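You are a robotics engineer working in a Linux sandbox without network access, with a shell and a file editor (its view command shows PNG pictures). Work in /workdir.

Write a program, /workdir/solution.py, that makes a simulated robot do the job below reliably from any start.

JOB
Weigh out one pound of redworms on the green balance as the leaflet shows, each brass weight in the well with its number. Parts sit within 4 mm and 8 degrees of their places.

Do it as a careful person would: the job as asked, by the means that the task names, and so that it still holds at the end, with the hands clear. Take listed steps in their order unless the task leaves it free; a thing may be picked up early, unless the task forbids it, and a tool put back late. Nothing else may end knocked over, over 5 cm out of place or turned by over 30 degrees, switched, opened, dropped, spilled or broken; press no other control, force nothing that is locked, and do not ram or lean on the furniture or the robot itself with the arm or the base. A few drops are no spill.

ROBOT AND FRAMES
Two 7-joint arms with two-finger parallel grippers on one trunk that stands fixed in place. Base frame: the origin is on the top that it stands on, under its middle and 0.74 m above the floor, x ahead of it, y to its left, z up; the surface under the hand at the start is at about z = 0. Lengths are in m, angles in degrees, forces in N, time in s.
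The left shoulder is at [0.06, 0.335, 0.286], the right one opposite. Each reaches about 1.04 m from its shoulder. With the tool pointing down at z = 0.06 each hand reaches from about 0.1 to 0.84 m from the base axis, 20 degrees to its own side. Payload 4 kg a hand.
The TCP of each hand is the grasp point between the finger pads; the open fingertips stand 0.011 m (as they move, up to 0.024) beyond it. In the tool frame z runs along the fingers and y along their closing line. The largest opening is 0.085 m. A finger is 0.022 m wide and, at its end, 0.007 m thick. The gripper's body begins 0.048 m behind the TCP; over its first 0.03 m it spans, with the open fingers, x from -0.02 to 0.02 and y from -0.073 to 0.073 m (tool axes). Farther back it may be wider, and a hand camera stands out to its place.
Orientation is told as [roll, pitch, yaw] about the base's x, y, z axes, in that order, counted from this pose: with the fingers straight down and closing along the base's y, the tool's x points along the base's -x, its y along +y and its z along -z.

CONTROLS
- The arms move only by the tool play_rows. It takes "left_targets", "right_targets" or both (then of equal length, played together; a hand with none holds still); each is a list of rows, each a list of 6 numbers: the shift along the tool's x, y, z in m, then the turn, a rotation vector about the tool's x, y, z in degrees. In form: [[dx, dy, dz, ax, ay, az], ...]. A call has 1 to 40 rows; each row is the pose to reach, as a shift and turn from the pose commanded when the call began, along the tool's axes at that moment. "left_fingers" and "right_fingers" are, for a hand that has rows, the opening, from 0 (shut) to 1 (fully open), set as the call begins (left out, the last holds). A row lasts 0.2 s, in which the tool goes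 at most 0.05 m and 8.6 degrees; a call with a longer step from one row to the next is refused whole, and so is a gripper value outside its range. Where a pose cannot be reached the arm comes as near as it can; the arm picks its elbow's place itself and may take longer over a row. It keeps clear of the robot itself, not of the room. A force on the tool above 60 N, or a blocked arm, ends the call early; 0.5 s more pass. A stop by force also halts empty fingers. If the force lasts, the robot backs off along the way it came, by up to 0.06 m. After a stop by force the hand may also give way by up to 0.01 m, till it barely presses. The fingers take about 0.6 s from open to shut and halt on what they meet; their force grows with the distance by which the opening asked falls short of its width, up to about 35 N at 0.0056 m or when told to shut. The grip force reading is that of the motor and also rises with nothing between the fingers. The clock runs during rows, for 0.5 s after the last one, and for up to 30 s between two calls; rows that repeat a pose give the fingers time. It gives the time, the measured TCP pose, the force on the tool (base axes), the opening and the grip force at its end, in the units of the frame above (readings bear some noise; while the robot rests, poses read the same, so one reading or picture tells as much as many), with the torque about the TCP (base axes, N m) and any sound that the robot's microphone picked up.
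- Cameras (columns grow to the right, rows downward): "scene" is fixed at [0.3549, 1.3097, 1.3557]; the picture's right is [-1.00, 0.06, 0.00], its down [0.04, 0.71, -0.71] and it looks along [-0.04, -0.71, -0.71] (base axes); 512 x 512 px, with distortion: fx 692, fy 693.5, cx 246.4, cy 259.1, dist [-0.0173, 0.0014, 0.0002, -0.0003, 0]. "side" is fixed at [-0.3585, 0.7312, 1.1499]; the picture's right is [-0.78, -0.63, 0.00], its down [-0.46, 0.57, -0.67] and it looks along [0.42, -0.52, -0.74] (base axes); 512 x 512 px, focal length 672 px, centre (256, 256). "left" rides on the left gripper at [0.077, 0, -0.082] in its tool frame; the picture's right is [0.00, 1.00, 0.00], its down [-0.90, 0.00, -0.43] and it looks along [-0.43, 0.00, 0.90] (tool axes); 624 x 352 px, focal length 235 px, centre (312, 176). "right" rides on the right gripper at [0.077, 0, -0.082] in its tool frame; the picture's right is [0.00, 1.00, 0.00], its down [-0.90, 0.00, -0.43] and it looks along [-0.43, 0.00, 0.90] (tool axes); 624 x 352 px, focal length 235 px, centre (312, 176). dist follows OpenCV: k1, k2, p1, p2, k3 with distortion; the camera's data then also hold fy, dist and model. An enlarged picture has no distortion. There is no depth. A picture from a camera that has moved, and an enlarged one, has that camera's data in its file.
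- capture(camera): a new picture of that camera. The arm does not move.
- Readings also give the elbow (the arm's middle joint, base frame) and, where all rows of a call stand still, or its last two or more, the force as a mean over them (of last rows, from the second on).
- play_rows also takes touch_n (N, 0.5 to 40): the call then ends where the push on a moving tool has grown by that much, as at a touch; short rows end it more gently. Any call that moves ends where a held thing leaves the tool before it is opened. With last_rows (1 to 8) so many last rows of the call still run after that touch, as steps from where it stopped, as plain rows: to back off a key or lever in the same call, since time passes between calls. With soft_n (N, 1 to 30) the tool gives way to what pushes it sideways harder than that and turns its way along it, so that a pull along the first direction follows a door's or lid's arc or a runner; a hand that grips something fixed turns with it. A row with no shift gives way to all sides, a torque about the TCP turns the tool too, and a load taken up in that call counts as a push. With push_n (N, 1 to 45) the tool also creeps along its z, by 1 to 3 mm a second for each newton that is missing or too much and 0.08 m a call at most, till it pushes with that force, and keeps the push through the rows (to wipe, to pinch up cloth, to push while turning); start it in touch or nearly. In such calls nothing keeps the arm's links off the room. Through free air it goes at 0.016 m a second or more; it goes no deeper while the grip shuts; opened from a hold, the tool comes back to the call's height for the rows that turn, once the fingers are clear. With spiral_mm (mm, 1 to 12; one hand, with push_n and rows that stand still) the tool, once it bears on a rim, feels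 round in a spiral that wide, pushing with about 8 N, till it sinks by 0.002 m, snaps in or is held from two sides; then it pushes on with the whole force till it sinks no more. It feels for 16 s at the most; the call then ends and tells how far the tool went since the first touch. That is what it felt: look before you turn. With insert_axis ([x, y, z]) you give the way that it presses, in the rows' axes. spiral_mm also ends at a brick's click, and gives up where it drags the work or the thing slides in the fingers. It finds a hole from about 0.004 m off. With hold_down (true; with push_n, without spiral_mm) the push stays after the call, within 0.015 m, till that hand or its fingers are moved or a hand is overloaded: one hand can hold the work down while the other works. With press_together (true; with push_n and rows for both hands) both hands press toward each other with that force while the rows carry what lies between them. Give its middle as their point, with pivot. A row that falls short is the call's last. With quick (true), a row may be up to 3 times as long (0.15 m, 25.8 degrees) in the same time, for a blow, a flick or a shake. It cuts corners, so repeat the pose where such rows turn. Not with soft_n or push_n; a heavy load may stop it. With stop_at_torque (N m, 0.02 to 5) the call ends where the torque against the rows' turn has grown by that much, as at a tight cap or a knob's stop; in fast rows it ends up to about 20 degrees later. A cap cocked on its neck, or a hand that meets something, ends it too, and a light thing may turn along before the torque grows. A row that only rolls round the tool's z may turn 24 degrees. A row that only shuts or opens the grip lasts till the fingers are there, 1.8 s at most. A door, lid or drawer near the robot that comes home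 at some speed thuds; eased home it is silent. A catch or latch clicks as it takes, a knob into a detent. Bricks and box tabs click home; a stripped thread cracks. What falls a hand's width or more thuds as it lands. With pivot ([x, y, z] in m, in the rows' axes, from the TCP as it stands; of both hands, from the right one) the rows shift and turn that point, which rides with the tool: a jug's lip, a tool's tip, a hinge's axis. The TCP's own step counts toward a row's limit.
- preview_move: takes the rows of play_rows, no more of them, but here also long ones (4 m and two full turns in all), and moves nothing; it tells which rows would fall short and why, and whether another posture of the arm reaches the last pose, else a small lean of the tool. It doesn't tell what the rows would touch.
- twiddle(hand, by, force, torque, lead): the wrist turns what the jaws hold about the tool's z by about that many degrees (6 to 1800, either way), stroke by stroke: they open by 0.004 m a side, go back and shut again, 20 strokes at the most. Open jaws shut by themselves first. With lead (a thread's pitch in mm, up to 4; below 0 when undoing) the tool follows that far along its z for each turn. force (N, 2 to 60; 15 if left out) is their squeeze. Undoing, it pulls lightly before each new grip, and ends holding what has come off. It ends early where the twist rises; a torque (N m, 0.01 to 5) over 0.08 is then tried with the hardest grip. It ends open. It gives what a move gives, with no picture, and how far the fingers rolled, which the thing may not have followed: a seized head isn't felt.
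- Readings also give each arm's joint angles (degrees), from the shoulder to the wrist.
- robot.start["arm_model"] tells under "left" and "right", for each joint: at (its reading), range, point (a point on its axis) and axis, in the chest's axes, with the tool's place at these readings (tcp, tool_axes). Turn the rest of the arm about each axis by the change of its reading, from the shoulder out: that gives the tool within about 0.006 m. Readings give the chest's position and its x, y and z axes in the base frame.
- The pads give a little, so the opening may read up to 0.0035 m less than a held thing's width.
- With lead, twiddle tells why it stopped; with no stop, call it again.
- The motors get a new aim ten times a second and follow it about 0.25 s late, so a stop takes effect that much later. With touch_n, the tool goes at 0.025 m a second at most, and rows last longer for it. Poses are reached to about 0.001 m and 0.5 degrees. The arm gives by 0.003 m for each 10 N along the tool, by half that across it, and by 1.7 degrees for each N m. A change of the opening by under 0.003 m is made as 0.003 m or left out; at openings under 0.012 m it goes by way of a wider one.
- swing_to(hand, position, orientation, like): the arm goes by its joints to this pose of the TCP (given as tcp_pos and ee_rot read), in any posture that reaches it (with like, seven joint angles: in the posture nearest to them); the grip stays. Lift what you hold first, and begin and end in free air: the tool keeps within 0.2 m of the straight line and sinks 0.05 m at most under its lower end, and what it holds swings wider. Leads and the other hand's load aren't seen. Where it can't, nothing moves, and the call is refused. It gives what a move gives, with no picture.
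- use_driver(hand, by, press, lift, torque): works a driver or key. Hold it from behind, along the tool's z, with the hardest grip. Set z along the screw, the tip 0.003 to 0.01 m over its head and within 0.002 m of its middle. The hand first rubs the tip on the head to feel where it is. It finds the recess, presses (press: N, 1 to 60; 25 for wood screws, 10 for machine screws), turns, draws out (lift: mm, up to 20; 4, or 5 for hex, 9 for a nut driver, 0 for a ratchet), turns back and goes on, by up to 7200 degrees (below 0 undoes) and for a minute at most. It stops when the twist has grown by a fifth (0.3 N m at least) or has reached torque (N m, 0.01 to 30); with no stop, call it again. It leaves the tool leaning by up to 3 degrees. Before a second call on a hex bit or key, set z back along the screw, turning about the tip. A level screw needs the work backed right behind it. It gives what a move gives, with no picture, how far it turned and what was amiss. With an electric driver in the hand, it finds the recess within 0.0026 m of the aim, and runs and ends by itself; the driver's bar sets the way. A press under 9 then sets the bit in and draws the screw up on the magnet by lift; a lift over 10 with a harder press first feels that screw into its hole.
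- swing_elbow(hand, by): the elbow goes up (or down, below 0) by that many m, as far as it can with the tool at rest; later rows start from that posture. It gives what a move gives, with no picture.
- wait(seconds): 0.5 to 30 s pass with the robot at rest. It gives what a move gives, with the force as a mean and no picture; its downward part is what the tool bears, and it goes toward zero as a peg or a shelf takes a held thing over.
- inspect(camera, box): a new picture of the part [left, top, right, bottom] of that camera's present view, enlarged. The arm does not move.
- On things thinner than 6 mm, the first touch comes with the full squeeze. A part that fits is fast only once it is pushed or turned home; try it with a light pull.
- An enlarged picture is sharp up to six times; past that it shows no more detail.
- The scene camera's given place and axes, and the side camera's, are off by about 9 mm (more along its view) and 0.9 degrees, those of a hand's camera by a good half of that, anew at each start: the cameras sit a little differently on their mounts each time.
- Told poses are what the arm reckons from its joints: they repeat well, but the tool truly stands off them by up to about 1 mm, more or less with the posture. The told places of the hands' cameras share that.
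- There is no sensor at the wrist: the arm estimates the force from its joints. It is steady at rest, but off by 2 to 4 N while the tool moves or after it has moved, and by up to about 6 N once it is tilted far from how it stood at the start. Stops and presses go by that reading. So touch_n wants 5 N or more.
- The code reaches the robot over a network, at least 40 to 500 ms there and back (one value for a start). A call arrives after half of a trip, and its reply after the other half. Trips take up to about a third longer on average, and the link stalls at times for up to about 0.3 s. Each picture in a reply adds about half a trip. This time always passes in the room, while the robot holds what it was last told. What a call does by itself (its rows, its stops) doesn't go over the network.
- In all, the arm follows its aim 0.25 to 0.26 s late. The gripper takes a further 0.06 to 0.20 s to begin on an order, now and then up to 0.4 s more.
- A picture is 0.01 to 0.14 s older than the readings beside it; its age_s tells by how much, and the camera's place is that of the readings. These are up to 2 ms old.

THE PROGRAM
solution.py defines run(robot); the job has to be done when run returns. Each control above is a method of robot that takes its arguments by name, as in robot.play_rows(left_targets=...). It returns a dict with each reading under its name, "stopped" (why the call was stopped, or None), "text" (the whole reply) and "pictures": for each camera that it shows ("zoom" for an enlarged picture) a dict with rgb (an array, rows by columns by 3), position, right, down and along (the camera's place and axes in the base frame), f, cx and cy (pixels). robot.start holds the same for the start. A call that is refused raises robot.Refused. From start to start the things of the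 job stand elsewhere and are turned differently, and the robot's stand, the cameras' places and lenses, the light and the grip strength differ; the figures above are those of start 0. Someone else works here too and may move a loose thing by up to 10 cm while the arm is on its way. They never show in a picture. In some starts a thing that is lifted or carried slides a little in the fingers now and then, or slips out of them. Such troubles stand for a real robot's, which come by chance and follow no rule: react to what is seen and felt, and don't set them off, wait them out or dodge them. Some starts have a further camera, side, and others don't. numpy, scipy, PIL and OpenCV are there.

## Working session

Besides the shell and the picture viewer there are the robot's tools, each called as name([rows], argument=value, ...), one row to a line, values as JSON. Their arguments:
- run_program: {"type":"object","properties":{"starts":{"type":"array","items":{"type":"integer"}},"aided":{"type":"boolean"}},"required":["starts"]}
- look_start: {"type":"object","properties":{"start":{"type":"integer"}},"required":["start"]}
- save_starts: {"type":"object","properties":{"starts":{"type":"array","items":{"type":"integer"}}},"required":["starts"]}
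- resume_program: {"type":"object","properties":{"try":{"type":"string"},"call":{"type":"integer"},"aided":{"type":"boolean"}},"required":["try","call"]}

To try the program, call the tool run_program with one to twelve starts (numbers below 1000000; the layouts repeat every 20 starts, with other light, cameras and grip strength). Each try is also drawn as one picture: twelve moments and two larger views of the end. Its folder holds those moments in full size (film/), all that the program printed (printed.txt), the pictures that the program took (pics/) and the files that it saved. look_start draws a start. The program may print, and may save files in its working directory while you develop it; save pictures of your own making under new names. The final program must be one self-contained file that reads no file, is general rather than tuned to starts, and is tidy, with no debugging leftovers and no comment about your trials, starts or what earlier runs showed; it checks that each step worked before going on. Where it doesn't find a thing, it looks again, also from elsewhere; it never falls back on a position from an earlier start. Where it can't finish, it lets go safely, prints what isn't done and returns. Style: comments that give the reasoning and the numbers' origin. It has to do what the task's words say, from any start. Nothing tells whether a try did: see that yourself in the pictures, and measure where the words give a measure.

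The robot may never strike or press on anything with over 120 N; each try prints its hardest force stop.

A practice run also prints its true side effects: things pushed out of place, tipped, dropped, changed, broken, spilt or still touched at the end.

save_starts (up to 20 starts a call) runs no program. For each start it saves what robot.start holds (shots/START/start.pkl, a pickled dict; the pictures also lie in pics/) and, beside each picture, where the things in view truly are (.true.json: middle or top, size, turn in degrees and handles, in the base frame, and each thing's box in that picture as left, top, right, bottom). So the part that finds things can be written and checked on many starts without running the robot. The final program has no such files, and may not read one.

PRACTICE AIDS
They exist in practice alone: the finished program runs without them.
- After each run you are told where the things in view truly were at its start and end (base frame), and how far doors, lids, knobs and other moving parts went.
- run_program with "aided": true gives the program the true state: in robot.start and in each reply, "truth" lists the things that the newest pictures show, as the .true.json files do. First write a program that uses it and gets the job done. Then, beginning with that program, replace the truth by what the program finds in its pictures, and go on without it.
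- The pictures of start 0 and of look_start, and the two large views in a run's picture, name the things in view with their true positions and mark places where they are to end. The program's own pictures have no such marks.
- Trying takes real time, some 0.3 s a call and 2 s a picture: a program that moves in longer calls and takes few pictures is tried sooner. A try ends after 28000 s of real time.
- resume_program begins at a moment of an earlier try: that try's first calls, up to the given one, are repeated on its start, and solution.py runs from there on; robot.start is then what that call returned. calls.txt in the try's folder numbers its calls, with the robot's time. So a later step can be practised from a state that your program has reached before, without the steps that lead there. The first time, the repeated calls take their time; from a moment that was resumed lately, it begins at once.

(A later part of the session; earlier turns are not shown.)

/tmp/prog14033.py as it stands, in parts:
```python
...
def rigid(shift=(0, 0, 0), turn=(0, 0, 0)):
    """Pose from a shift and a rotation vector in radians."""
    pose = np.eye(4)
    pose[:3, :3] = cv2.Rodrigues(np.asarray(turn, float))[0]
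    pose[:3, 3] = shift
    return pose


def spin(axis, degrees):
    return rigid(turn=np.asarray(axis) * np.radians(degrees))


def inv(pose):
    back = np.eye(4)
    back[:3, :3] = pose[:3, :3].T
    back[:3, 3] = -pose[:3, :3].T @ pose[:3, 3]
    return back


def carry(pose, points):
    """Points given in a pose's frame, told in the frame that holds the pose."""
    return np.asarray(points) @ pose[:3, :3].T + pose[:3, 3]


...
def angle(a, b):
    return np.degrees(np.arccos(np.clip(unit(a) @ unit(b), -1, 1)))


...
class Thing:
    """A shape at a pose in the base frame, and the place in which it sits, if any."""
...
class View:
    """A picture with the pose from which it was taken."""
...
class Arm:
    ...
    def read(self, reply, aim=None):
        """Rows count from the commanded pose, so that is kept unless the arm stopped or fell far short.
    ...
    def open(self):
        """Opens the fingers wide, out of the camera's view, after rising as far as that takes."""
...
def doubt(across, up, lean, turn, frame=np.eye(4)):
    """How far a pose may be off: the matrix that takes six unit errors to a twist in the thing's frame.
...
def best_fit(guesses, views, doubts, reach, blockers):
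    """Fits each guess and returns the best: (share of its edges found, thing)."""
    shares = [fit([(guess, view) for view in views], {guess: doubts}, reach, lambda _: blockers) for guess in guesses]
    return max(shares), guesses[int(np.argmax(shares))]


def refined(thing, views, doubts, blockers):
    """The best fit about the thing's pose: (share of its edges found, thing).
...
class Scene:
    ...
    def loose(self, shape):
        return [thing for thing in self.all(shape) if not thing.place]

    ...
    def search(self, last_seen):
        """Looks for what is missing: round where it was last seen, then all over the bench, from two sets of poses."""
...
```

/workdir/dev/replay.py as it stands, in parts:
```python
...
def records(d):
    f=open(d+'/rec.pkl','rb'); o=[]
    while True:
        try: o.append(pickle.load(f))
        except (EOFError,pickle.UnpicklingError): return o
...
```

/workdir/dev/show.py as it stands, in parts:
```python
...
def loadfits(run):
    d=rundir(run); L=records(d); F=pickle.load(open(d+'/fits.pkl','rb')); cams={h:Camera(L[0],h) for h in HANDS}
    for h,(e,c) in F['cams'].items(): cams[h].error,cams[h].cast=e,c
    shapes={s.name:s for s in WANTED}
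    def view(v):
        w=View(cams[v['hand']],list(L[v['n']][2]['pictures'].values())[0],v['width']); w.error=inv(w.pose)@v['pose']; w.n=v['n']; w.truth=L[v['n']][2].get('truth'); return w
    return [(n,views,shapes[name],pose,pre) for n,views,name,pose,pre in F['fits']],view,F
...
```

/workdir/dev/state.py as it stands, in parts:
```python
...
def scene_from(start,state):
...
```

```bash
cd /workdir && sed -n '/\[197 /,/\[262 /p' runs/010_start26/diag.txt | cut -c1-210; echo; grep -v '   rows' runs/010_start23/diag.txt | grep -B4 -A6 'no longer' | cut -c1-220
```

```text
[197  582.1s] STOPPED swing_to stopped (left hand): the held thing left the tool; the commanded pose is now the measured one
[197  582.1s] SETBACK the 4 oz weight slipped out of the fingers ['4 oz weight'] @ ['carry_out', 'put', 'go', 'swing', 'read']
[198  584.2s]    rows left 5 {} tcp (258.2,261.4,219.8) F [-0.5, 0.8, -1.1] w 0.0 g 33.4
[199  586.5s]    rows left 5 {'left_fingers': 1.0} tcp (258.2,261.2,219.7) F [-0.4, 0.8, -1.5] w 0.0848 g 0.1
[209  618.4s] identify 0.73 4 oz weig at(243.9,253.9,26.5) tilt 0.4 yaw -0.0 views [207, 209] | err(-0.1,-0.1,-0.5) true tilt 0 yaw -77.0
[209  618.4s] PLAN (0s) left 4 oz weig at(244.0,254.0,26.9) tilt 0.0 yaw 0.0 cost 0.88 hold lean 15 z 49 w 16 open 30 final True goal(332.5,103.3,89.2)
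[211  625.4s] refit ok  0.78 4 oz weig at(244.1,253.7,26.9) tilt 0.2 yaw -0.0 moved(0.0,-0.3,0.1) 0.2deg views [211] | err(0.1,-0.3,-0.1) true tilt 0 yaw -77.0
[212  627.9s]    rows left 5 {'left_fingers': 0.351} tcp (264.1,242.3,126.1) F [-1.9, -1.3, -0.4] w 0.03 g 0.1
[213  631.4s]    rows left 7 {'touch_n': 7} tcp (247.6,251.5,58.8) F [-0.3, -0.1, 0.8] w 0.03 g 0.0
[214  633.3s]    rows left 5 {'left_fingers': 0.0} tcp (247.5,251.5,58.8) F [-0.3, -0.2, 0.7] w 0.0 g 31.9
[215  635.4s]    rows left 5 {'left_fingers': 0.351} tcp (247.5,251.5,58.8) F [-0.2, 0.0, 0.6] w 0.03 g 0.1
[215  635.4s] SETBACK the fingers did not close on the 4 oz weight as they should ['4 oz weight'] @ ['carry_out', 'take']
[216  637.9s]    rows left 7 {} tcp (258.2,244.0,107.4) F [-0.4, 0.2, -0.4] w 0.03 g 0.0
[217  640.2s]    rows left 5 {'left_fingers': 1.0} tcp (258.3,244.0,107.2) F [-0.5, 0.1, -0.7] w 0.0853 g 0.0
[228  672.7s] identify 0.74 4 oz weig at(325.0,262.8,25.6) tilt 0.6 yaw -0.0 views [226, 228] | err(-0.0,0.8,-1.4) true tilt 0 yaw -78.0
[228  672.7s] PLAN (0s) left 4 oz weig at(325.0,263.0,26.9) tilt 0.0 yaw 0.0 cost 0.71 hold lean 0 z 50 w 16 open 30 final True goal(332.5,103.3,89.2)
[230  679.5s] refit ok  0.83 4 oz weig at(324.8,262.2,27.2) tilt 0.5 yaw -0.2 moved(-0.3,-0.8,0.4) 0.5deg views [230] | err(-0.2,0.2,0.2) true tilt 0 yaw -78.0
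[231  682.3s]    rows left 5 {'left_fingers': 0.351} tcp (325.1,263.2,128.6) F [-0.5, -0.2, 0.5] w 0.0296 g 0.0
[232  685.9s]    rows left 6 {'touch_n': 7} tcp (324.1,261.3,58.3) F [-0.5, -0.1, 1.1] w 0.0296 g 0.0
[233  688.0s]    rows left 5 {'left_fingers': 0.0} tcp (324.3,261.3,58.6) F [0.3, -0.5, 0.8] w 0.016 g 41.9
[234  690.9s]    rows left 11 {} tcp (323.8,261.2,143.9) F [-1.0, 0.0, -1.7] w 0.016 g 42.1
[235  690.9s] refit ok  0.76 4 oz weig at(324.5,261.5,112.7) tilt 0.6 yaw -0.6 moved(-0.1,-0.1,0.3) 0.7deg views [235] | err(-0.5,0.5,0.7) true tilt 1 yaw -78.0
[235  690.9s] gauge slid (-0.1,0.1,-0.3) [0.4 0.5 0.3] lag (-0.3,0.7,0.7)
[238  696.0s] refit ok  0.75 4 oz weig at(333.1,103.3,187.1) tilt 1.7 yaw -23.1 moved(-0.3,-0.1,-0.4) 1.6deg views [238] | err(0.1,0.3,0.1) true tilt 1 yaw -100.0
[238  696.0s] gauge slid (-0.2,0.2,0.5) [1.3 0.8 0.1] lag (-0.8,0.3,0.5)
[239  696.0s] refit ok  0.89 black wei at(289.9,86.8,104.4) tilt 0.2 yaw -23.2 moved(-0.5,0.3,0.3) 0.2deg views [239] | err(-0.1,0.8,0.4) true tilt 0 yaw -23.0
[240  701.0s]    rows left 6 {'touch_n': 7} tcp (332.5,104.2,152.6) F [-2.1, -0.5, 0.2] w 0.016 g 42.5
[241  701.0s] refit ok  0.77 4 oz weig at(332.9,103.0,123.6) tilt 2.5 yaw -23.0 moved(1.4,-0.5,2.2) 2.3deg views [241] | err(0.9,-0.0,2.6) true tilt 2 yaw -100.0
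[241  701.0s] gauge slid (1.5,0.0,-2.2) [-0.2 -2.2 -0.2] lag (-0.3,0.4,0.6)
[242  701.0s] refit ok  0.90 black wei at(289.8,86.7,104.5) tilt 0.2 yaw -23.3 moved(-0.1,-0.1,0.1) 0.1deg views [242] | err(-0.2,0.7,0.5) true tilt 0 yaw -23.0
[243  705.0s]    rows left 7 {'touch_n': 10} tcp (330.7,104.8,138.3) F [-0.7, 0.1, 6.2] w 0.016 g 41.5
[244  705.0s] refit ok  0.78 4 oz weig at(330.5,105.1,106.5) tilt 2.1 yaw -23.2 moved(-2.2,1.2,-2.6) 2.0deg views [244] | err(-1.5,1.1,-0.5) true tilt 1 yaw -101.0
[244  705.0s] gauge slid (-2.6,-0.3,2.6) [ 0.4 -1.9 -0.3] lag (-1.1,1.1,2.9)
[245  708.7s]    rows left 5 {'left_fingers': 0.271} tcp (330.8,104.8,138.4) F [0.1, -0.4, 1.8] w 0.0229 g 0.2
[246  711.2s]    rows left 9 {} tcp (329.8,106.6,206.2) F [-2.2, -0.6, -0.4] w 0.0229 g 0.1
[247  713.3s]    rows left 5 {'left_fingers': 1.0} tcp (330.0,106.7,206.2) F [-2.2, -0.5, -0.5] w 0.0853 g 0.0
[248  713.3s] refit ok  0.90 black wei at(290.0,86.9,104.4) tilt 0.2 yaw -23.3 moved(0.1,0.2,-0.1) 0.0deg views [248] | err(-0.0,0.9,0.4) true tilt 0 yaw -23.0
[249  713.3s] refit ok  0.79 4 oz weig at(332.0,104.1,107.4) tilt 0.2 yaw -23.2 moved(-0.0,0.5,0.0) 0.2deg views [249] | err(0.0,0.1,0.4) true tilt 0 yaw -101.0
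[249  713.3s] PLAN (3s) left 2 oz weig at(158.3,192.0,14.7) tilt 0.0 yaw 0.0 cost 1.39 hold lean 15 z 42 w 16 open 30 final True goal(248.0,70.1,89.2)
[254  732.7s] refit ok  0.84 2 oz weig at(158.6,191.3,15.3) tilt 0.4 yaw 0.3 moved(0.3,-0.7,0.6) 0.5deg views [254] | err(0.6,0.3,0.3) true tilt 0 yaw -16.0
[255  736.0s]    rows left 5 {'left_fingers': 0.351} tcp (169.7,173.1,109.6) F [-1.0, 0.8, 0.0] w 0.0296 g 0.1
[256  740.4s]    rows left 6 {'touch_n': 7} tcp (160.5,187.0,42.4) F [-0.6, 0.7, 0.6] w 0.0296 g 0.1
[257  751.6s]    rows left 5 {'left_fingers': 0.0} tcp (160.5,187.1,42.4) F [-0.2, 0.2, 0.6] w 0.0155 g 41.8
[258  754.5s]    rows left 11 {} tcp (170.3,170.9,125.4) F [-1.7, 0.8, -1.1] w 0.0155 g 41.6
[259  754.5s] refit ok  0.74 2 oz weig at(168.4,175.2,97.0) tilt 0.5 yaw 1.2 moved(0.5,-0.0,-1.0) 0.9deg views [259] | err(0.4,-0.8,-1.0) true tilt 0 yaw -16.0
[259  754.5s] gauge slid (-0.6,0.4,0.9) [-0.3  0.3 -0.8] lag (-0.5,-0.0,0.3)
[262  764.4s] refit ok  0.81 2 oz weig at(247.2,69.9,185.3) tilt 0.8 yaw 51.4 moved(-0.5,0.2,1.5) 0.8deg views [262] | err(0.2,-0.1,0.3) true tilt 1 yaw 35.0

[371  994.0s] SETBACK the cup of redworms slipped out of the fingers ['cup of redworms'] @ ['carry_out', 'put', 'go', 'swing', 'read']
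[384 1036.0s] identify 0.84 cup of re at(121.9,-421.4,24.2) tilt 85.9 yaw 140.5 views [381, 384] | err(-0.1,0.6,-1.8) true tilt 87 yaw 45.0
[384 1036.0s] PLAN (16s) right cup of re at(179.5,-299.6,37.9) tilt 12.8 yaw -1.7 cost 3.65 hold lean 45 z 59 w 55 open 69 final False goal(480.0,-352.0,9.0)
[386 1072.2s] refit BAD 0.24 cup of re at(179.5,-299.6,37.9) tilt 12.8 yaw -1.7 moved(5.2,-3.5,2.2) 6.4deg views [386] | err(43.5,-47.6,5.9) true tilt 0 yaw 76.0
[386 1072.2s] SETBACK the cup of redworms is no longer where it was ['cup of redworms'] @ ['carry_out', 'take', 'locate']
[397 1115.5s] identify 0.89 cup of re at(137.5,-251.6,34.3) tilt 0.2 yaw 0.0 views [394, 397] | err(1.5,0.4,2.3) true tilt 0 yaw 76.0
[397 1115.5s] PLAN (11s) right cup of re at(137.4,-251.5,33.6) tilt 0.0 yaw -0.0 cost 3.01 hold lean 30 z 68 w 55 open 69 final True goal(388.9,-7.0,95.7)
[401 1154.2s] refit ok  0.98 cup of re at(138.1,-252.7,34.1) tilt 0.5 yaw 0.4 moved(0.7,-1.1,0.5) 0.6deg views [401] | err(2.1,-0.7,2.1) true tilt 0 yaw 76.0
[406 1166.3s] refit ok  0.88 cup of re at(172.4,-253.3,109.5) tilt 0.7 yaw 0.7 moved(-0.2,-0.8,-0.4) 0.7deg views [406] | err(1.4,-1.3,1.5) true tilt 0 yaw 76.0
[406 1166.3s] gauge slid (-0.0,-0.4,0.2) [ 0.1  0.4 -0. ] lag (-0.4,0.6,0.3)
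[413 1192.4s] refit ok  0.86 cup of re at(389.2,-7.6,209.8) tilt 0.3 yaw 68.5 moved(0.3,-0.1,-0.4) 0.7deg views [413] | err(2.2,-0.6,1.8) true tilt 0 yaw 144.0
```

```bash
cd /workdir && grep -v '   rows' runs/010_start10/diag.txt | sed -n '/FIRST/,$p' | grep -v gauge | cut -c1-200 | tail -22; for d in runs/010_start*; do echo $d; sed -n '/FIRST/,$p' $d/diag.txt | grep -E 'BAD|REFUSED|ok  0\.[56]' | cut -c1-200; done
```

```text
[190  566.8s] refit ok  0.91 black wei at(274.3,-10.7,104.2) tilt 0.1 yaw 41.7 moved(0.2,-0.1,0.1) 0.0deg views [190] | err(0.3,-0.7,0.2) true tilt 0 yaw 42.0
[192  569.6s] refit ok  0.78 4 oz weig at(277.7,33.8,108.2) tilt 1.0 yaw -108.4 moved(0.1,-0.2,0.1) 0.8deg views [192] | err(0.7,-1.2,1.2) true tilt 1 yaw 40.0
[196  577.6s] refit ok  0.93 black wei at(274.1,-10.7,104.2) tilt 0.1 yaw 41.7 moved(-0.2,-0.0,0.0) 0.0deg views [196] | err(0.1,-0.7,0.2) true tilt 0 yaw 42.0
[197  577.6s] refit ok  0.75 4 oz weig at(277.1,34.6,107.1) tilt 0.3 yaw -108.4 moved(0.4,0.1,-0.0) 0.3deg views [197] | err(0.1,-0.4,0.1) true tilt 0 yaw 40.0
[197  577.6s] PLAN (11s) left 2 oz weig at(162.4,329.4,23.7) tilt 0.0 yaw 0.0 cost 2.15 hold lean 30 z 39 w 16 open 30 final True goal(319.3,-13.3,89.2)
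[200  596.5s] refit ok  0.88 2 oz weig at(162.4,329.8,23.9) tilt 0.2 yaw -0.0 moved(-0.0,0.5,0.2) 0.2deg views [200] | err(0.4,-0.2,-0.1) true tilt 0 yaw -59.0
[205  607.8s] refit ok  0.86 2 oz weig at(197.6,330.5,99.9) tilt 0.8 yaw -1.2 moved(0.2,1.0,-0.3) 1.6deg views [205] | err(-0.4,0.5,-0.1) true tilt 0 yaw -59.0
[209  615.2s] refit ok  0.82 2 oz weig at(319.9,-13.9,183.9) tilt 1.0 yaw 26.5 moved(0.1,0.1,0.1) 0.9deg views [209] | err(-0.1,0.1,-0.1) true tilt 1 yaw -31.0
[210  615.2s] refit ok  0.92 black wei at(274.0,-10.2,104.0) tilt 0.1 yaw 41.7 moved(-0.1,0.5,-0.2) 0.1deg views [210] | err(-0.0,-0.2,-0.0) true tilt 0 yaw 42.0
[212  619.5s] refit ok  0.79 2 oz weig at(318.2,-12.8,117.0) tilt 0.2 yaw 26.9 moved(0.0,0.0,-0.0) 0.3deg views [212] | err(-0.8,0.2,-0.0) true tilt 1 yaw -31.0
[213  619.5s] refit ok  0.90 black wei at(274.0,-10.2,104.0) tilt 0.1 yaw 41.7 moved(0.1,-0.0,0.0) 0.1deg views [213] | err(0.0,-0.2,0.0) true tilt 0 yaw 42.0
[215  622.5s] refit ok  0.76 2 oz weig at(319.3,-13.5,103.6) tilt 0.4 yaw 26.8 moved(-0.6,-0.6,-0.3) 0.6deg views [215] | err(-0.7,-0.5,-0.4) true tilt 1 yaw -31.0
[219  630.4s] refit ok  0.87 black wei at(274.1,-10.3,104.2) tilt 0.1 yaw 41.7 moved(0.0,-0.1,0.2) 0.0deg views [219] | err(0.1,-0.3,0.2) true tilt 0 yaw 42.0
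[220  630.4s] refit ok  0.75 2 oz weig at(319.3,-13.0,103.7) tilt 0.4 yaw 26.8 moved(-0.0,-0.1,-0.2) 0.4deg views [220] | err(-0.7,-0.0,-0.3) true tilt 0 yaw -31.0
[220  630.4s] PLAN (4s) left 2 oz weig at(532.3,433.7,10.2) tilt 99.9 yaw -4.3 cost 7.88 hold lean 90 z 10 w 22 open 36 final False goal(431.9,308.0,21.5)
[224  644.4s] refit ok  0.78 2 oz weig at(532.2,433.6,10.3) tilt 100.0 yaw -4.3 moved(-0.1,-0.2,0.2) 0.1deg views [224] | err(-0.8,0.6,0.3) true tilt 100 yaw -85.0
[229  655.7s] refit ok  0.82 2 oz weig at(543.9,433.9,94.5) tilt 100.8 yaw -4.7 moved(-0.9,0.9,-0.3) 1.3deg views [229] | err(-0.1,-0.1,0.5) true tilt 100 yaw -85.0
[233  663.0s] refit ok  0.84 2 oz weig at(439.9,319.1,99.2) tilt 100.7 yaw 55.6 moved(-0.1,-0.1,-0.1) 0.1deg views [233] | err(-1.1,0.1,0.2) true tilt 100 yaw -25.0
[234  667.8s] STOPPED play_rows stopped in row 7 (left hand): the force on the tool changed by as much as was asked; the commanded pose now lies on the row's line, as far along as the tool got
[238  674.5s] refit ok  0.80 2 oz weig at(439.4,320.4,18.8) tilt 98.9 yaw 55.0 moved(0.1,-0.5,-0.4) 1.9deg views [238] | err(-0.6,0.4,-0.2) true tilt 100 yaw -26.0
[238  674.5s] PLAN (9s) left 2 oz weig at(439.4,320.4,18.9) tilt 98.9 yaw 54.7 cost 5.39 hold lean 45 z 35 w 16 open 30 final False goal(440.0,320.0,9.0)
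[243  698.3s] refit ok  0.79 2 oz weig at(439.9,320.0,18.1) tilt 98.1 yaw 56.5 moved(0.5,-0.3,-0.8) 0.8deg views [243] | err(-0.1,0.0,-0.9) true tilt 100 yaw -26.0
runs/010_start10
runs/010_start11
[291  767.5s] refit ok  0.68 cup of re at(330.0,89.4,142.1) tilt 0.6 yaw 48.5 moved(-0.3,-0.4,-0.5) 0.8deg views [291] | err(1.0,-1.6,0.1) true tilt 0 yaw 127.0
runs/010_start17
runs/010_start18
runs/010_start19
runs/010_start23
[386 1072.2s] refit BAD 0.24 cup of re at(179.5,-299.6,37.9) tilt 12.8 yaw -1.7 moved(5.2,-3.5,2.2) 6.4deg views [386] | err(43.5,-47.6,5.9) true tilt 0 yaw 76.0
[486 1432.3s] refit ok  0.59 cup of re at(429.9,-58.2,209.0) tilt 0.5 yaw 8.6 moved(-0.0,-0.2,-0.2) 0.9deg views [486] | err(0.9,-1.2,-0.0) true tilt 1 yaw 154.0
[490 1442.6s] refit ok  0.57 cup of re at(431.1,-58.6,145.0) tilt 1.5 yaw 9.3 moved(2.0,-0.6,2.3) 2.0deg views [490] | err(2.1,-1.6,3.0) true tilt 1 yaw 153.0
[494 1453.6s] refit BAD 0.47 cup of re at(429.0,-56.7,123.8) tilt 0.2 yaw 7.6 moved(0.3,0.2,-6.0) 2.5deg views [494] | err(1.0,-0.7,1.8) true tilt 1 yaw 152.0
[498 1462.7s] refit ok  0.62 cup of re at(438.8,-58.8,145.2) tilt 15.3 yaw 8.0 moved(9.4,-1.2,1.9) 15.3deg views [498] | err(-0.2,-0.8,5.2) true tilt 21 yaw 149.0
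[502 1475.5s] refit ok  0.55 cup of re at(429.7,-57.6,124.3) tilt 1.5 yaw 7.7 moved(1.5,-0.5,0.4) 1.4deg views [502] | err(2.7,-0.6,1.3) true tilt 1 yaw 149.0
[509 1489.8s] refit ok  0.65 cup of re at(429.7,-58.0,125.6) tilt 0.6 yaw 7.5 moved(1.0,-0.7,-0.0) 0.6deg views [509] | err(3.7,-1.0,1.6) true tilt 0 yaw 148.0
runs/010_start26
[273  790.2s] refit ok  0.64 2 oz weig at(250.1,69.5,103.9) tilt 1.8 yaw 51.7 moved(1.4,-0.1,-0.1) 1.8deg views [273] | err(1.1,0.5,-0.1) true tilt 0 yaw 35.0
runs/010_start27
[293  782.5s] refit ok  0.67 cup of re at(514.7,-56.7,145.0) tilt 2.0 yaw -70.4 moved(-0.1,1.0,0.9) 1.9deg views [293] | err(-0.3,3.3,3.0) true tilt 1 yaw -68.0
[296  790.5s] refit ok  0.67 cup of re at(515.3,-59.1,123.3) tilt 0.9 yaw -70.3 moved(0.2,-0.6,-0.5) 1.4deg views [296] | err(-0.7,1.9,1.3) true tilt 0 yaw -67.0
runs/010_start32
[243  688.7s] refit ok  0.69 4 oz weig at(417.3,58.7,187.4) tilt 1.2 yaw -98.2 moved(0.2,-0.1,0.2) 2.3deg views [243] | err(0.3,-1.3,0.4) true tilt 1 yaw 2.0
[246  693.6s] refit ok  0.68 4 oz weig at(416.4,58.1,119.6) tilt 1.4 yaw -94.4 moved(-0.5,0.1,-0.3) 2.2deg views [246] | err(-0.6,-0.9,0.6) true tilt 2 yaw 4.0
[249  697.1s] refit ok  0.61 4 oz weig at(417.0,58.1,107.9) tilt 0.5 yaw -96.0 moved(0.3,-0.0,0.1) 0.6deg views [249] | err(-0.0,-0.9,0.9) true tilt 3 yaw 3.0
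[296  837.0s] refit ok  0.68 cup of re at(294.9,43.5,143.4) tilt 0.4 yaw 69.1 moved(0.3,0.1,-0.1) 0.2deg views [296] | err(0.9,0.5,1.4) true tilt 0 yaw 166.0
[362 1016.6s] refit ok  0.68 cup of re at(244.7,3.2,145.5) tilt 0.8 yaw -140.7 moved(-0.6,0.2,1.8) 0.6deg views [362] | err(-0.3,0.2,3.5) true tilt 1 yaw 115.0
runs/010_start34
[314  807.6s] refit ok  0.67 cup of re at(284.8,30.9,143.1) tilt 0.3 yaw -1.1 moved(0.4,0.5,0.2) 0.5deg views [314] | err(-0.2,-0.1,1.1) true tilt 0 yaw -87.0
[363  927.8s] refit ok  0.62 cup of re at(221.9,14.8,143.2) tilt 0.2 yaw 103.8 moved(0.1,0.2,-0.1) 0.3deg views [363] | err(-0.1,-0.2,1.2) true tilt 0 yaw 9.0
runs/010_start36
runs/010_start4
```

```bash
cd /workdir && sed -n '/\[471 /,$p' runs/010_start23/diag.txt | cut -c1-210 | head -70; cat dev/show.py | head -40
```

```text
[471 1368.3s] identify 0.74 cup of re at(395.2,-334.5,33.2) tilt 86.2 yaw -117.0 views [469, 471] | err(-0.8,-2.5,-1.8) true tilt 87 yaw 141.0
[471 1368.3s] PLAN (17s) right cup of re at(395.2,-334.5,35.1) tilt 86.2 yaw 47.1 cost 3.80 hold lean 30 z 75 w 55 open 69 final True goal(428.5,-56.9,95.6)
[476 1401.9s] refit ok  0.74 cup of re at(395.1,-332.5,33.1) tilt 86.0 yaw 47.4 moved(-0.2,2.0,-1.9) 1.1deg views [476] | err(-0.9,-0.5,-1.9) true tilt 87 yaw 141.0
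[477 1405.9s]    rows right 5 {'right_fingers': 0.812} tcp (336.2,-413.7,82.4) F [-5.3, -1.0, 1.0] w 0.0692 g 0.0
[478 1409.7s]    rows right 7 {'touch_n': 7} tcp (367.4,-362.6,42.5) F [-5.4, -0.6, 2.3] w 0.0692 g 0.1
[479 1412.4s]    rows right 5 {'right_fingers': 0.0} tcp (367.1,-362.8,42.4) F [-5.2, -0.3, 1.5] w 0.0557 g 31.9
[480 1415.6s]    rows right 11 {} tcp (333.2,-411.3,95.5) F [-3.9, -0.5, 0.1] w 0.0557 g 31.7
[481 1415.6s] refit ok  0.77 cup of re at(361.6,-381.7,86.8) tilt 86.3 yaw 29.5 moved(-0.3,-0.2,0.6) 1.3deg views [481] | err(-0.4,-1.7,-1.2) true tilt 86 yaw 140.0
[481 1415.6s] gauge slid (0.1,-0.1,-0.3) [0.1 0.2 0.6] lag (-1.6,-1.9,0.1)
[486 1432.3s] refit ok  0.59 cup of re at(429.9,-58.2,209.0) tilt 0.5 yaw 8.6 moved(-0.0,-0.2,-0.2) 0.9deg views [486] | err(0.9,-1.2,-0.0) true tilt 1 yaw 154.0
[487 1432.3s] gauge slid (0.1,0.1,0.1) [-0.4 -0.1 -0.2] lag (-1.1,-0.8,0.6)
[488 1432.3s] refit ok  0.91 white cup at(383.6,-51.5,110.4) tilt 0.3 yaw 127.8 moved(0.1,-0.4,-0.0) 0.1deg views [488] | err(1.6,-0.5,0.4) true tilt 0 yaw 128.0
[489 1442.6s]    rows right 6 {'touch_n': 7} tcp (434.5,-58.0,183.7) F [-2.1, -0.9, -2.2] w 0.0557 g 32.1
[490 1442.6s] refit ok  0.57 cup of re at(431.1,-58.6,145.0) tilt 1.5 yaw 9.3 moved(2.0,-0.6,2.3) 2.0deg views [490] | err(2.1,-1.6,3.0) true tilt 1 yaw 153.0
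[491 1442.6s] gauge slid (0.3,0.1,-1.5) [ 0.2  0.2 -1. ] lag (-1.5,-1.6,0.5)
[492 1442.6s] refit ok  0.87 white cup at(383.6,-51.9,110.5) tilt 0.2 yaw 127.7 moved(-0.0,-0.3,0.1) 0.0deg views [492] | err(1.6,-0.9,0.5) true tilt 0 yaw 128.0
[493 1453.6s]    rows right 8 {'touch_n': 10} tcp (434.0,-56.1,163.8) F [-1.5, -2.2, 0.7] w 0.0557 g 31.1
[494 1453.6s] refit BAD 0.47 cup of re at(429.0,-56.7,123.8) tilt 0.2 yaw 7.6 moved(0.3,0.2,-6.0) 2.5deg views [494] | err(1.0,-0.7,1.8) true tilt 1 yaw 152.0
[495 1453.6s] gauge slid (-11.8,-0.8,0.4) [ -0.2 -23.4   1.2] lag (-1.4,-0.8,1.0)
[496 1461.0s]    rows right 4 {} tcp (433.5,-56.4,177.7) F [-2.6, -1.9, -1.5] w 0.0557 g 31.4
[497 1462.7s]    rows right 4 {'touch_n': 7} tcp (429.2,-57.5,180.9) F [-2.0, -1.4, -1.7] w 0.0557 g 31.3
[498 1462.7s] refit ok  0.62 cup of re at(438.8,-58.8,145.2) tilt 15.3 yaw 8.0 moved(9.4,-1.2,1.9) 15.3deg views [498] | err(-0.2,-0.8,5.2) true tilt 21 yaw 149.0
[499 1462.7s] gauge slid (11.2,-0.1,0.7) [ 0.3 20.8 -0.7] lag (-2.0,-1.5,0.4)
[500 1462.7s] refit ok  0.94 white cup at(383.4,-51.9,110.7) tilt 0.2 yaw 127.8 moved(-0.2,-0.0,0.3) 0.0deg views [500] | err(1.4,-0.9,0.7) true tilt 0 yaw 128.0
[501 1475.5s]    rows right 11 {'touch_n': 10} tcp (432.1,-57.4,164.8) F [-2.2, -2.7, 0.4] w 0.0552 g 31.3
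[502 1475.5s] refit ok  0.55 cup of re at(429.7,-57.6,124.3) tilt 1.5 yaw 7.7 moved(1.5,-0.5,0.4) 1.4deg views [502] | err(2.7,-0.6,1.3) true tilt 1 yaw 149.0
[503 1475.5s] gauge slid (0.6,0.1,-0.5) [-0.3  0.6 -0.1] lag (-1.3,-1.1,0.7)
[504 1482.2s]    rows right 3 {} tcp (432.3,-57.4,170.0) F [-2.8, -2.5, -1.6] w 0.0552 g 31.2
[505 1484.4s]    rows right 5 {'right_fingers': 0.732} tcp (432.2,-57.2,170.9) F [-2.6, -2.3, -0.4] w 0.0621 g 0.1
[506 1487.5s]    rows right 9 {} tcp (464.9,-62.2,231.6) F [-2.0, -2.1, 0.2] w 0.0621 g 0.1
[507 1489.8s]    rows right 5 {'right_fingers': 1.0} tcp (465.0,-62.2,231.9) F [-2.2, -2.1, 0.4] w 0.0851 g 0.2
[508 1489.8s] refit ok  0.94 white cup at(383.5,-51.6,107.2) tilt 0.3 yaw 127.8 moved(0.1,0.3,-3.5) 0.4deg views [508] | err(1.5,-0.6,0.2) true tilt 0 yaw 128.0
[509 1489.8s] refit ok  0.65 cup of re at(429.7,-58.0,125.6) tilt 0.6 yaw 7.5 moved(1.0,-0.7,-0.0) 0.6deg views [509] | err(3.7,-1.0,1.6) true tilt 0 yaw 148.0
[513 1507.1s] refit ok  0.91 black wei at(247.2,-154.4,106.8) tilt 0.1 yaw 37.1 moved(0.9,0.0,2.6) 0.3deg views [511, 513] | err(0.2,-1.4,-0.2) true tilt 0 yaw 37.0
[513 1507.1s] refit ok  0.82 8 oz weig at(202.6,-148.1,112.3) tilt 0.3 yaw 68.2 moved(0.1,-0.2,-0.8) 0.3deg views [511, 513] | err(-0.4,-1.1,-1.7) true tilt 0 yaw 124.0
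[513 1507.1s] refit ok  0.81 4 oz weig at(254.4,-109.3,108.2) tilt 0.3 yaw 6.1 moved(0.9,0.3,-1.5) 0.3deg views [511, 513] | err(0.4,-0.3,-1.8) true tilt 0 yaw 123.0
[513 1507.1s] refit ok  0.78 2 oz weig at(241.5,-199.2,106.1) tilt 0.9 yaw -129.0 moved(0.5,0.0,-0.3) 0.9deg views [511, 513] | err(0.5,-1.2,-0.9) true tilt 0 yaw 42.0
[513 1507.1s] refit ok  0.80 2 oz weig at(293.2,-160.6,106.3) tilt 0.6 yaw -38.8 moved(1.1,0.1,-0.2) 0.6deg views [511, 513] | err(1.2,-0.6,-0.7) true tilt 0 yaw -93.0
[517 1540.8s] refit ok  0.95 white cup at(383.4,-51.6,107.6) tilt 0.2 yaw 127.7 moved(-0.1,-0.0,0.4) 0.2deg views [515, 517] | err(1.4,-0.6,0.6) true tilt 0 yaw 128.0
[517 1540.8s] refit ok  0.85 cup of re at(377.9,-96.5,126.3) tilt 0.1 yaw 52.8 moved(0.2,-0.2,0.1) 0.1deg views [515, 517] | err(0.9,-0.5,2.3) true tilt 0 yaw 96.0
[517 1540.8s] refit ok  0.82 cup of re at(339.1,-46.2,126.1) tilt 0.3 yaw -52.3 moved(0.5,0.0,-0.1) 0.3deg views [515, 517] | err(1.1,-2.2,2.1) true tilt 0 yaw 10.0
[517 1540.8s] refit ok  0.86 cup of re at(428.3,-57.5,126.3) tilt 0.2 yaw 7.5 moved(-0.2,-0.2,0.1) 0.2deg views [515, 517] | err(2.3,-0.5,2.3) true tilt 0 yaw 148.0
[517 1540.8s] refit ok  0.84 cup of re at(389.2,-6.6,126.3) tilt 0.2 yaw 67.8 moved(0.1,-0.1,0.1) 0.2deg views [515, 517] | err(1.2,-1.6,2.3) true tilt 0 yaw 144.0
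# show.py RUN cols n...: the fits made at those call numbers, drawn on their pictures (green: fit, magenta: expected)
import sys; sys.path.insert(0,'/workdir/dev')
from state import *
def loadfits(run):
    d=rundir(run); L=records(d); F=pickle.load(open(d+'/fits.pkl','rb')); cams={h:Camera(L[0],h) for h in HANDS}
    for h,(e,c) in F['cams'].items(): cams[h].error,cams[h].cast=e,c
    shapes={s.name:s for s in WANTED}
    def view(v):
        w=View(cams[v['hand']],list(L[v['n']][2]['pictures'].values())[0],v['width']); w.error=inv(w.pose)@v['pose']; w.n=v['n']; w.truth=L[v['n']][2].get('truth'); return w
    return [(n,views,shapes[name],pose,pre) for n,views,name,pose,pre in F['fits']],view,F
if __name__=='__main__':
    fits,view,F=loadfits(sys.argv[1]); ims=[]
    for n,views,shape,pose,pre in fits:
        if str(n) in sys.argv[3:]:
            for v in views: ims.append(draw(globals(),view(v),[Thing(shape,pose)],f"{n}:{v['n']} {shape.name[:8]}",float(os.environ.get('Z',1))))
    montage(ims,int(sys.argv[2]),'/workdir/v/m.png')
```

```bash
cd /workdir && OMP_NUM_THREADS=1 python3 dev/show.py 010_start23 3 481 486 490 494 498 509
```

```text
(no output)
```

View /workdir/v/m.png

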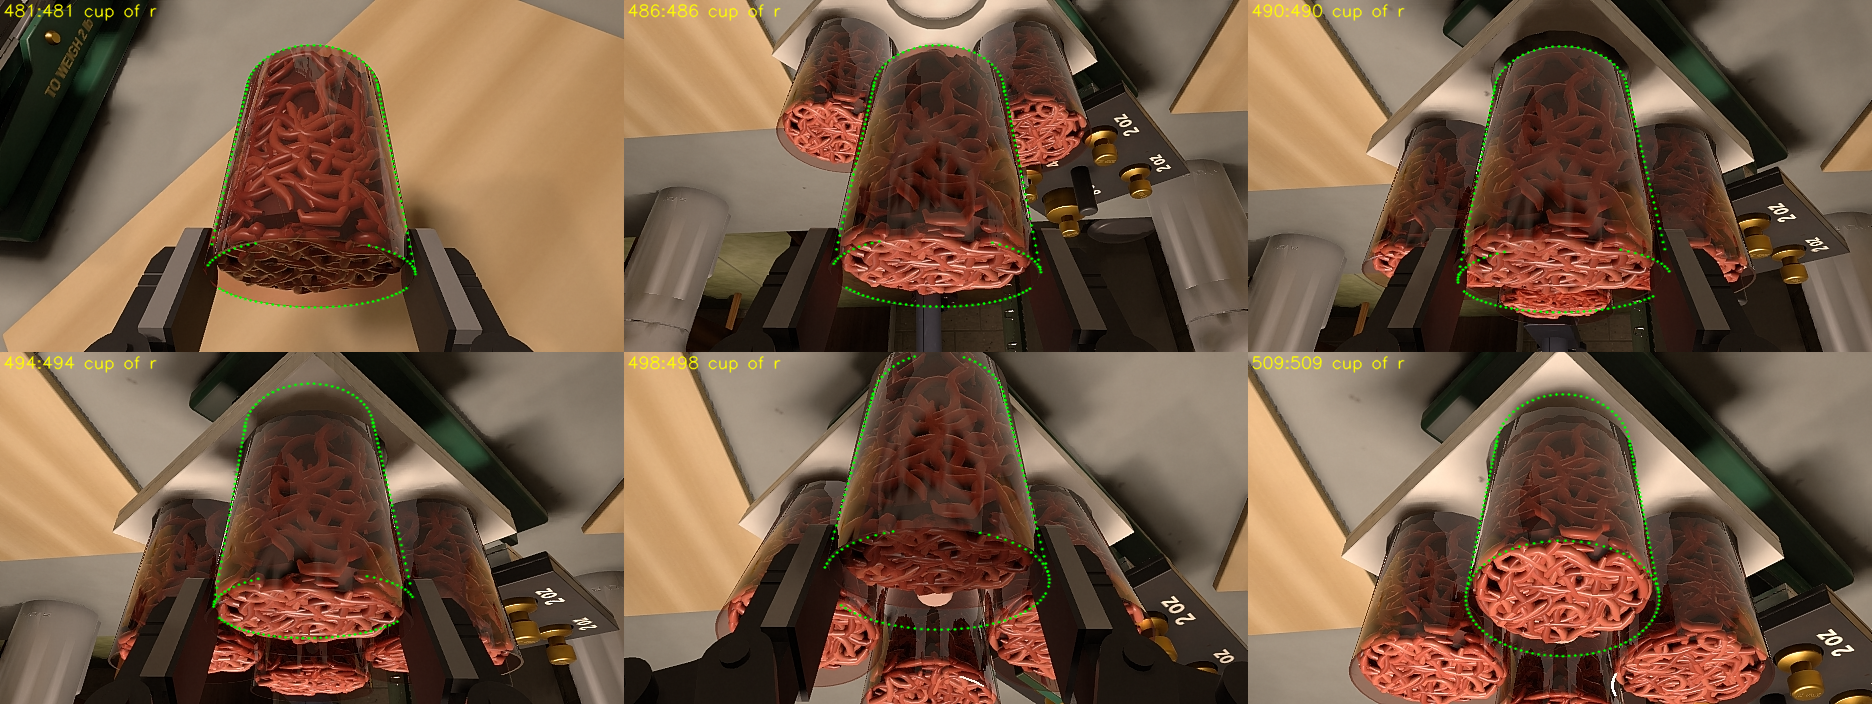

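```bash
cd /workdir && cat /tmp/g2.py | head -40; grep -h 'gauge slid' runs/009*/diag.txt runs/010*/diag.txt | python3 -c "
import sys,re,numpy as np
for l in sys.stdin:
    m=re.search(r'slid \((.*?)\) \[(.*?)\]',l); a=np.array(eval(m[1])); b=np.array(m[2].split(),float)
    if np.linalg.norm(a)>4 or np.linalg.norm(b)>6: print(l.strip())
"
```

```text
# collects gauge sequences (lift, hover, low) with truth
import sys; sys.path.insert(0,'/workdir/dev')
from show import *
import re
def sequences(run):
    fits,view,F=loadfits(run); st=first(run); diag=open(rundir(run)+'/diag.txt').read().split('\n')
    G=[int(l[1:4]) for l in diag if 'gauge slid' in l]; byn={}
    for f in fits: byn.setdefault(f[0],f)
    if not F['states']: return []
    plans=[s['n'] for s in F['states']]+[10**6]; out=[]
    for s,end in zip(F['states'],plans[1:]):
        g=[n for n in G if s['n']<n<=end and n in byn][:3]
        if len(g)==3 and g[2]+1 in byn and isinstance(byn[g[2]+1][2],Tray) and byn[g[0]][2].round:
            out.append(dict(run=run,state=s,start=st,shape=byn[g[0]][2],views=[view(byn[n][1][0]) for n in g],pre=byn[g[0]][4],tray=Thing(*byn[g[2]+1][2:4]),ns=g))
    return out
KEY={CUP:'redwo',EIGHT:'eight',FOUR:'four ',TWO:'two o',PLATE:'black',HOLDER:'white'}
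def true_of(truth,thing):
    return min([t for t in truth if t['name'].startswith(KEY[thing.shape])],key=lambda t:np.linalg.norm(t['centre']-thing.middle))
def evaluate(seq,method):
    sc=scene_from(seq['start'],seq['state']); v0=seq['views'][0]; shape=seq['shape']
    thing=min(sc.loose(shape),key=lambda t:np.linalg.norm(t.middle-carry(seq['pre'],shape.middle)))
    grip=inv(v0.tool)@seq['pre']; tray=sc.all(seq['tray'].shape)[0]; tray.pose=seq['tray'].pose
    for v in seq['views']: thing.pose=v.tool@grip; grip=method(sc,thing,v,grip)
    thing.pose=v.tool@grip; tt=true_of(v.truth,thing); e=thing.pose[:3,3]-tt['centre']-(tray.middle-true_of(v.truth,tray)['centre'])
    c=v.tool[:2,0]/np.linalg.norm(v.tool[:2,0])
    return np.array([e[:2]@c,e[:2]@[-c[1],c[0]],e[2]+shape.middle[2]])*1e3,tt['tilt']
def current(sc,thing,v,grip,gain=1,d=((0.002,0.0007),0.002,(1,4),2)):
    sc.refit(thing,[v],doubt(*d,inv(grip))); new=inv(v.tool)@thing.pose
    return blend(grip,new,gain)
def all_seqs(shapes): return [s for run in sorted(glob.glob('runs/009_start*')) for s in sequences(run) if s['shape'] in shapes]
def report(S,M):
    for name,m in M.items():
        R=[evaluate(s,m) for s in S]; E=np.array([r[0] for r in R if r[1]<=1]); h=np.hypot(E[:,0],E[:,1])
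        print(f'{name:12s} n {len(E)} mean {E.mean(0).round(2)} sd {E.std(0).round(2)} worst {np.sort(h)[-6:].round(1)}',flush=True)
if __name__=='__main__':
    globals()['_say']=lambda *a:None
    Scene.refit.__closure__
    import state; 
    S=all_seqs([CUP] if sys.argv[1]=='red' else WEIGHTS)
    report(S,{'none':lambda sc,t,v,g:g,'current':current,'half':lambda *a:current(*a,gain=.5),'tight':lambda *a:current(*a,d=((.0007,.0004),.001,(.5,1.5),1)),'tight half':lambda *a:current(*a,gain=.5,d=((.0007,.0004),.001,(.5,1.5),1))})
[114  394.8s] gauge slid (-0.0,0.1,5.4) [0.1 0.3 0.1] lag (0.2,-0.2,-0.2)
[110  410.3s] gauge slid (0.2,-0.1,7.1) [-0.   0.1 -0. ] lag (0.0,0.2,-0.3)
[350  955.0s] gauge slid (-3.4,-0.5,-2.2) [ 0.4  0.4 -0.7] lag (0.3,-0.4,-1.2)
[107  382.7s] gauge slid (0.0,0.2,6.7) [ 0.2  0.4 -2.1] lag (1.7,-0.2,0.5)
[104  374.5s] gauge slid (-0.0,0.1,7.0) [-0.2  0.4 -0. ] lag (0.1,-1.1,-0.4)
[118  409.4s] gauge slid (0.2,0.0,4.5) [-0.2 -0.2 -1.9] lag (0.7,-0.7,-0.6)
[495 1453.6s] gauge slid (-11.8,-0.8,0.4) [ -0.2 -23.4   1.2] lag (-1.4,-0.8,1.0)
[499 1462.7s] gauge slid (11.2,-0.1,0.7) [ 0.3 20.8 -0.7] lag (-2.0,-1.5,0.4)
[107  394.9s] gauge slid (-0.1,-0.1,5.5) [ 0.  -0.1  0. ] lag (0.1,0.3,0.1)
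```

```bash
cd /workdir && cat > /tmp/g3.py <<'E'
import sys; sys.path.insert(0,'/workdir/dev')
from show import *
import re
globals()['_say']=lambda *a:None
for run in sorted(glob.glob('runs/009_start*')+glob.glob('runs/010_start*')):
    if not os.path.exists(run+'/fits.pkl'): continue
    fits,view,F=loadfits(run); diag=open(run+'/diag.txt').read().split('\n'); L=records(run)
    G=[int(l[1:4]) for l in diag if 'gauge slid' in l]; byn={}
    for f in fits: byn.setdefault(f[0],f)
    for n in G:
        if n in byn or n-1 not in byn: continue
        _,views,shape,pose,pre=byn[n-1]; v=view(views[0])
        cam=v.camera; wide=View(cam,list(L[n][2]['pictures'].values())[0],views[0]['width'])
        s=[s for s in F['states'] if s['n']<n][-1]; sc=scene_from(L[0],s); grip=inv(v.tool)@pre
        thing=min(sc.loose(shape),key=lambda t:np.linalg.norm(t.middle-carry(byn[min(g for g in G if g>s['n'])][4],shape.middle)))
        blockers=sc.room.blockers([thing]); doubts=doubt((0.002, 0.0007), 0.002, (1, 4), 2, inv(grip))
        share,a=refined(Thing(shape,pre),[v],doubts,blockers)
        guesses = [Thing(shape, wide.tool @ rigid((x, 0, z)) @ spin(Y, turn) @ grip) for x, z, turn in product((-0.005, 0, 0.005), (0, 0.006, 0.012, 0.018), (-30, -15, 0, 15, 30))]
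        better,b=refined(best_fit(guesses, [wide], 1.5 * doubts, 0.003, blockers)[1], [wide], doubts, blockers)
        same,c=refined(Thing(shape,pre),[wide],doubts,blockers)
        f=lambda t:f"{((t.middle-carry(pre,shape.middle))*1e3).round(1)} {angle(t.pose[:3,2],pre[:3,2]):.0f}deg"
        print(run[-11:],n,shape.name[:5],f"share {share:.2f} {f(a)} | same-wide {same:.2f} {f(c)} | better {better:.2f} {f(b)}",flush=True)
E
OMP_NUM_THREADS=1 timeout 570 python3 /tmp/g3.py
```

```text
/009_start2 321 cup o share 0.64 [ 1.2 -0.4  1.6] 1deg | same-wide 0.67 [ 1.5 -0.6  2.1] 1deg | better 0.70 [-11.1   6.8  -0.8] 32deg
/009_start3 357 cup o share 0.64 [ 0.1  0.2 -0.3] 1deg | same-wide 0.67 [ 0.1  0.1 -0.2] 1deg | better 0.67 [0.9 0.7 1.4] 0deg
/009_start8 435 cup o share 0.58 [ 0.2 -0.9  0.5] 1deg | same-wide 0.55 [ 0.5 -0.8  0.6] 0deg | better 0.61 [-14.5  11.9  -0.3] 28deg
010_start23 487 cup o share 0.59 [-0.  -0.2 -0.2] 0deg | same-wide 0.64 [ 0.  -0.2 -0.2] 1deg | better 0.65 [ 0.  -0.2 -0.2] 1deg
010_start23 491 cup o share 0.57 [ 2.  -0.6  2.3] 1deg | same-wide 0.54 [ 0.9 -0.2  0.8] 1deg | better 0.63 [-12.2   0.9  -0.6] 13deg
010_start23 495 cup o share 0.47 [ 0.3  0.2 -6. ] 2deg | same-wide 0.44 [ 1.4  0.2 -0.2] 2deg | better 0.56 [-10.1   2.2   5.7] 23deg
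010_start23 499 cup o share 0.62 [ 9.4 -1.2  1.9] 15deg | same-wide 0.53 [-3.   0.7  0.6] 3deg | better 0.77 [10.9 -1.  -2.2] 21deg
010_start23 503 cup o share 0.55 [ 1.5 -0.5  0.4] 1deg | same-wide 0.48 [ 1.7 -0.5  0.5] 2deg | better 0.58 [-21.9   3.5   6.3] 30deg
010_start32 250 4 oz  share 0.60 [ 0.4 -0.   0.1] 0deg | same-wide 0.58 [-0.   0.1  0. ] 0deg | better 0.53 [ 0.2  0.1 -0.6] 2deg
010_start34 364 cup o share 0.62 [ 0.1  0.2 -0.1] 0deg | same-wide 0.62 [-0.1  0.3 -0. ] 0deg | better 0.63 [11.2 -5.8  4.1] 30deg
```

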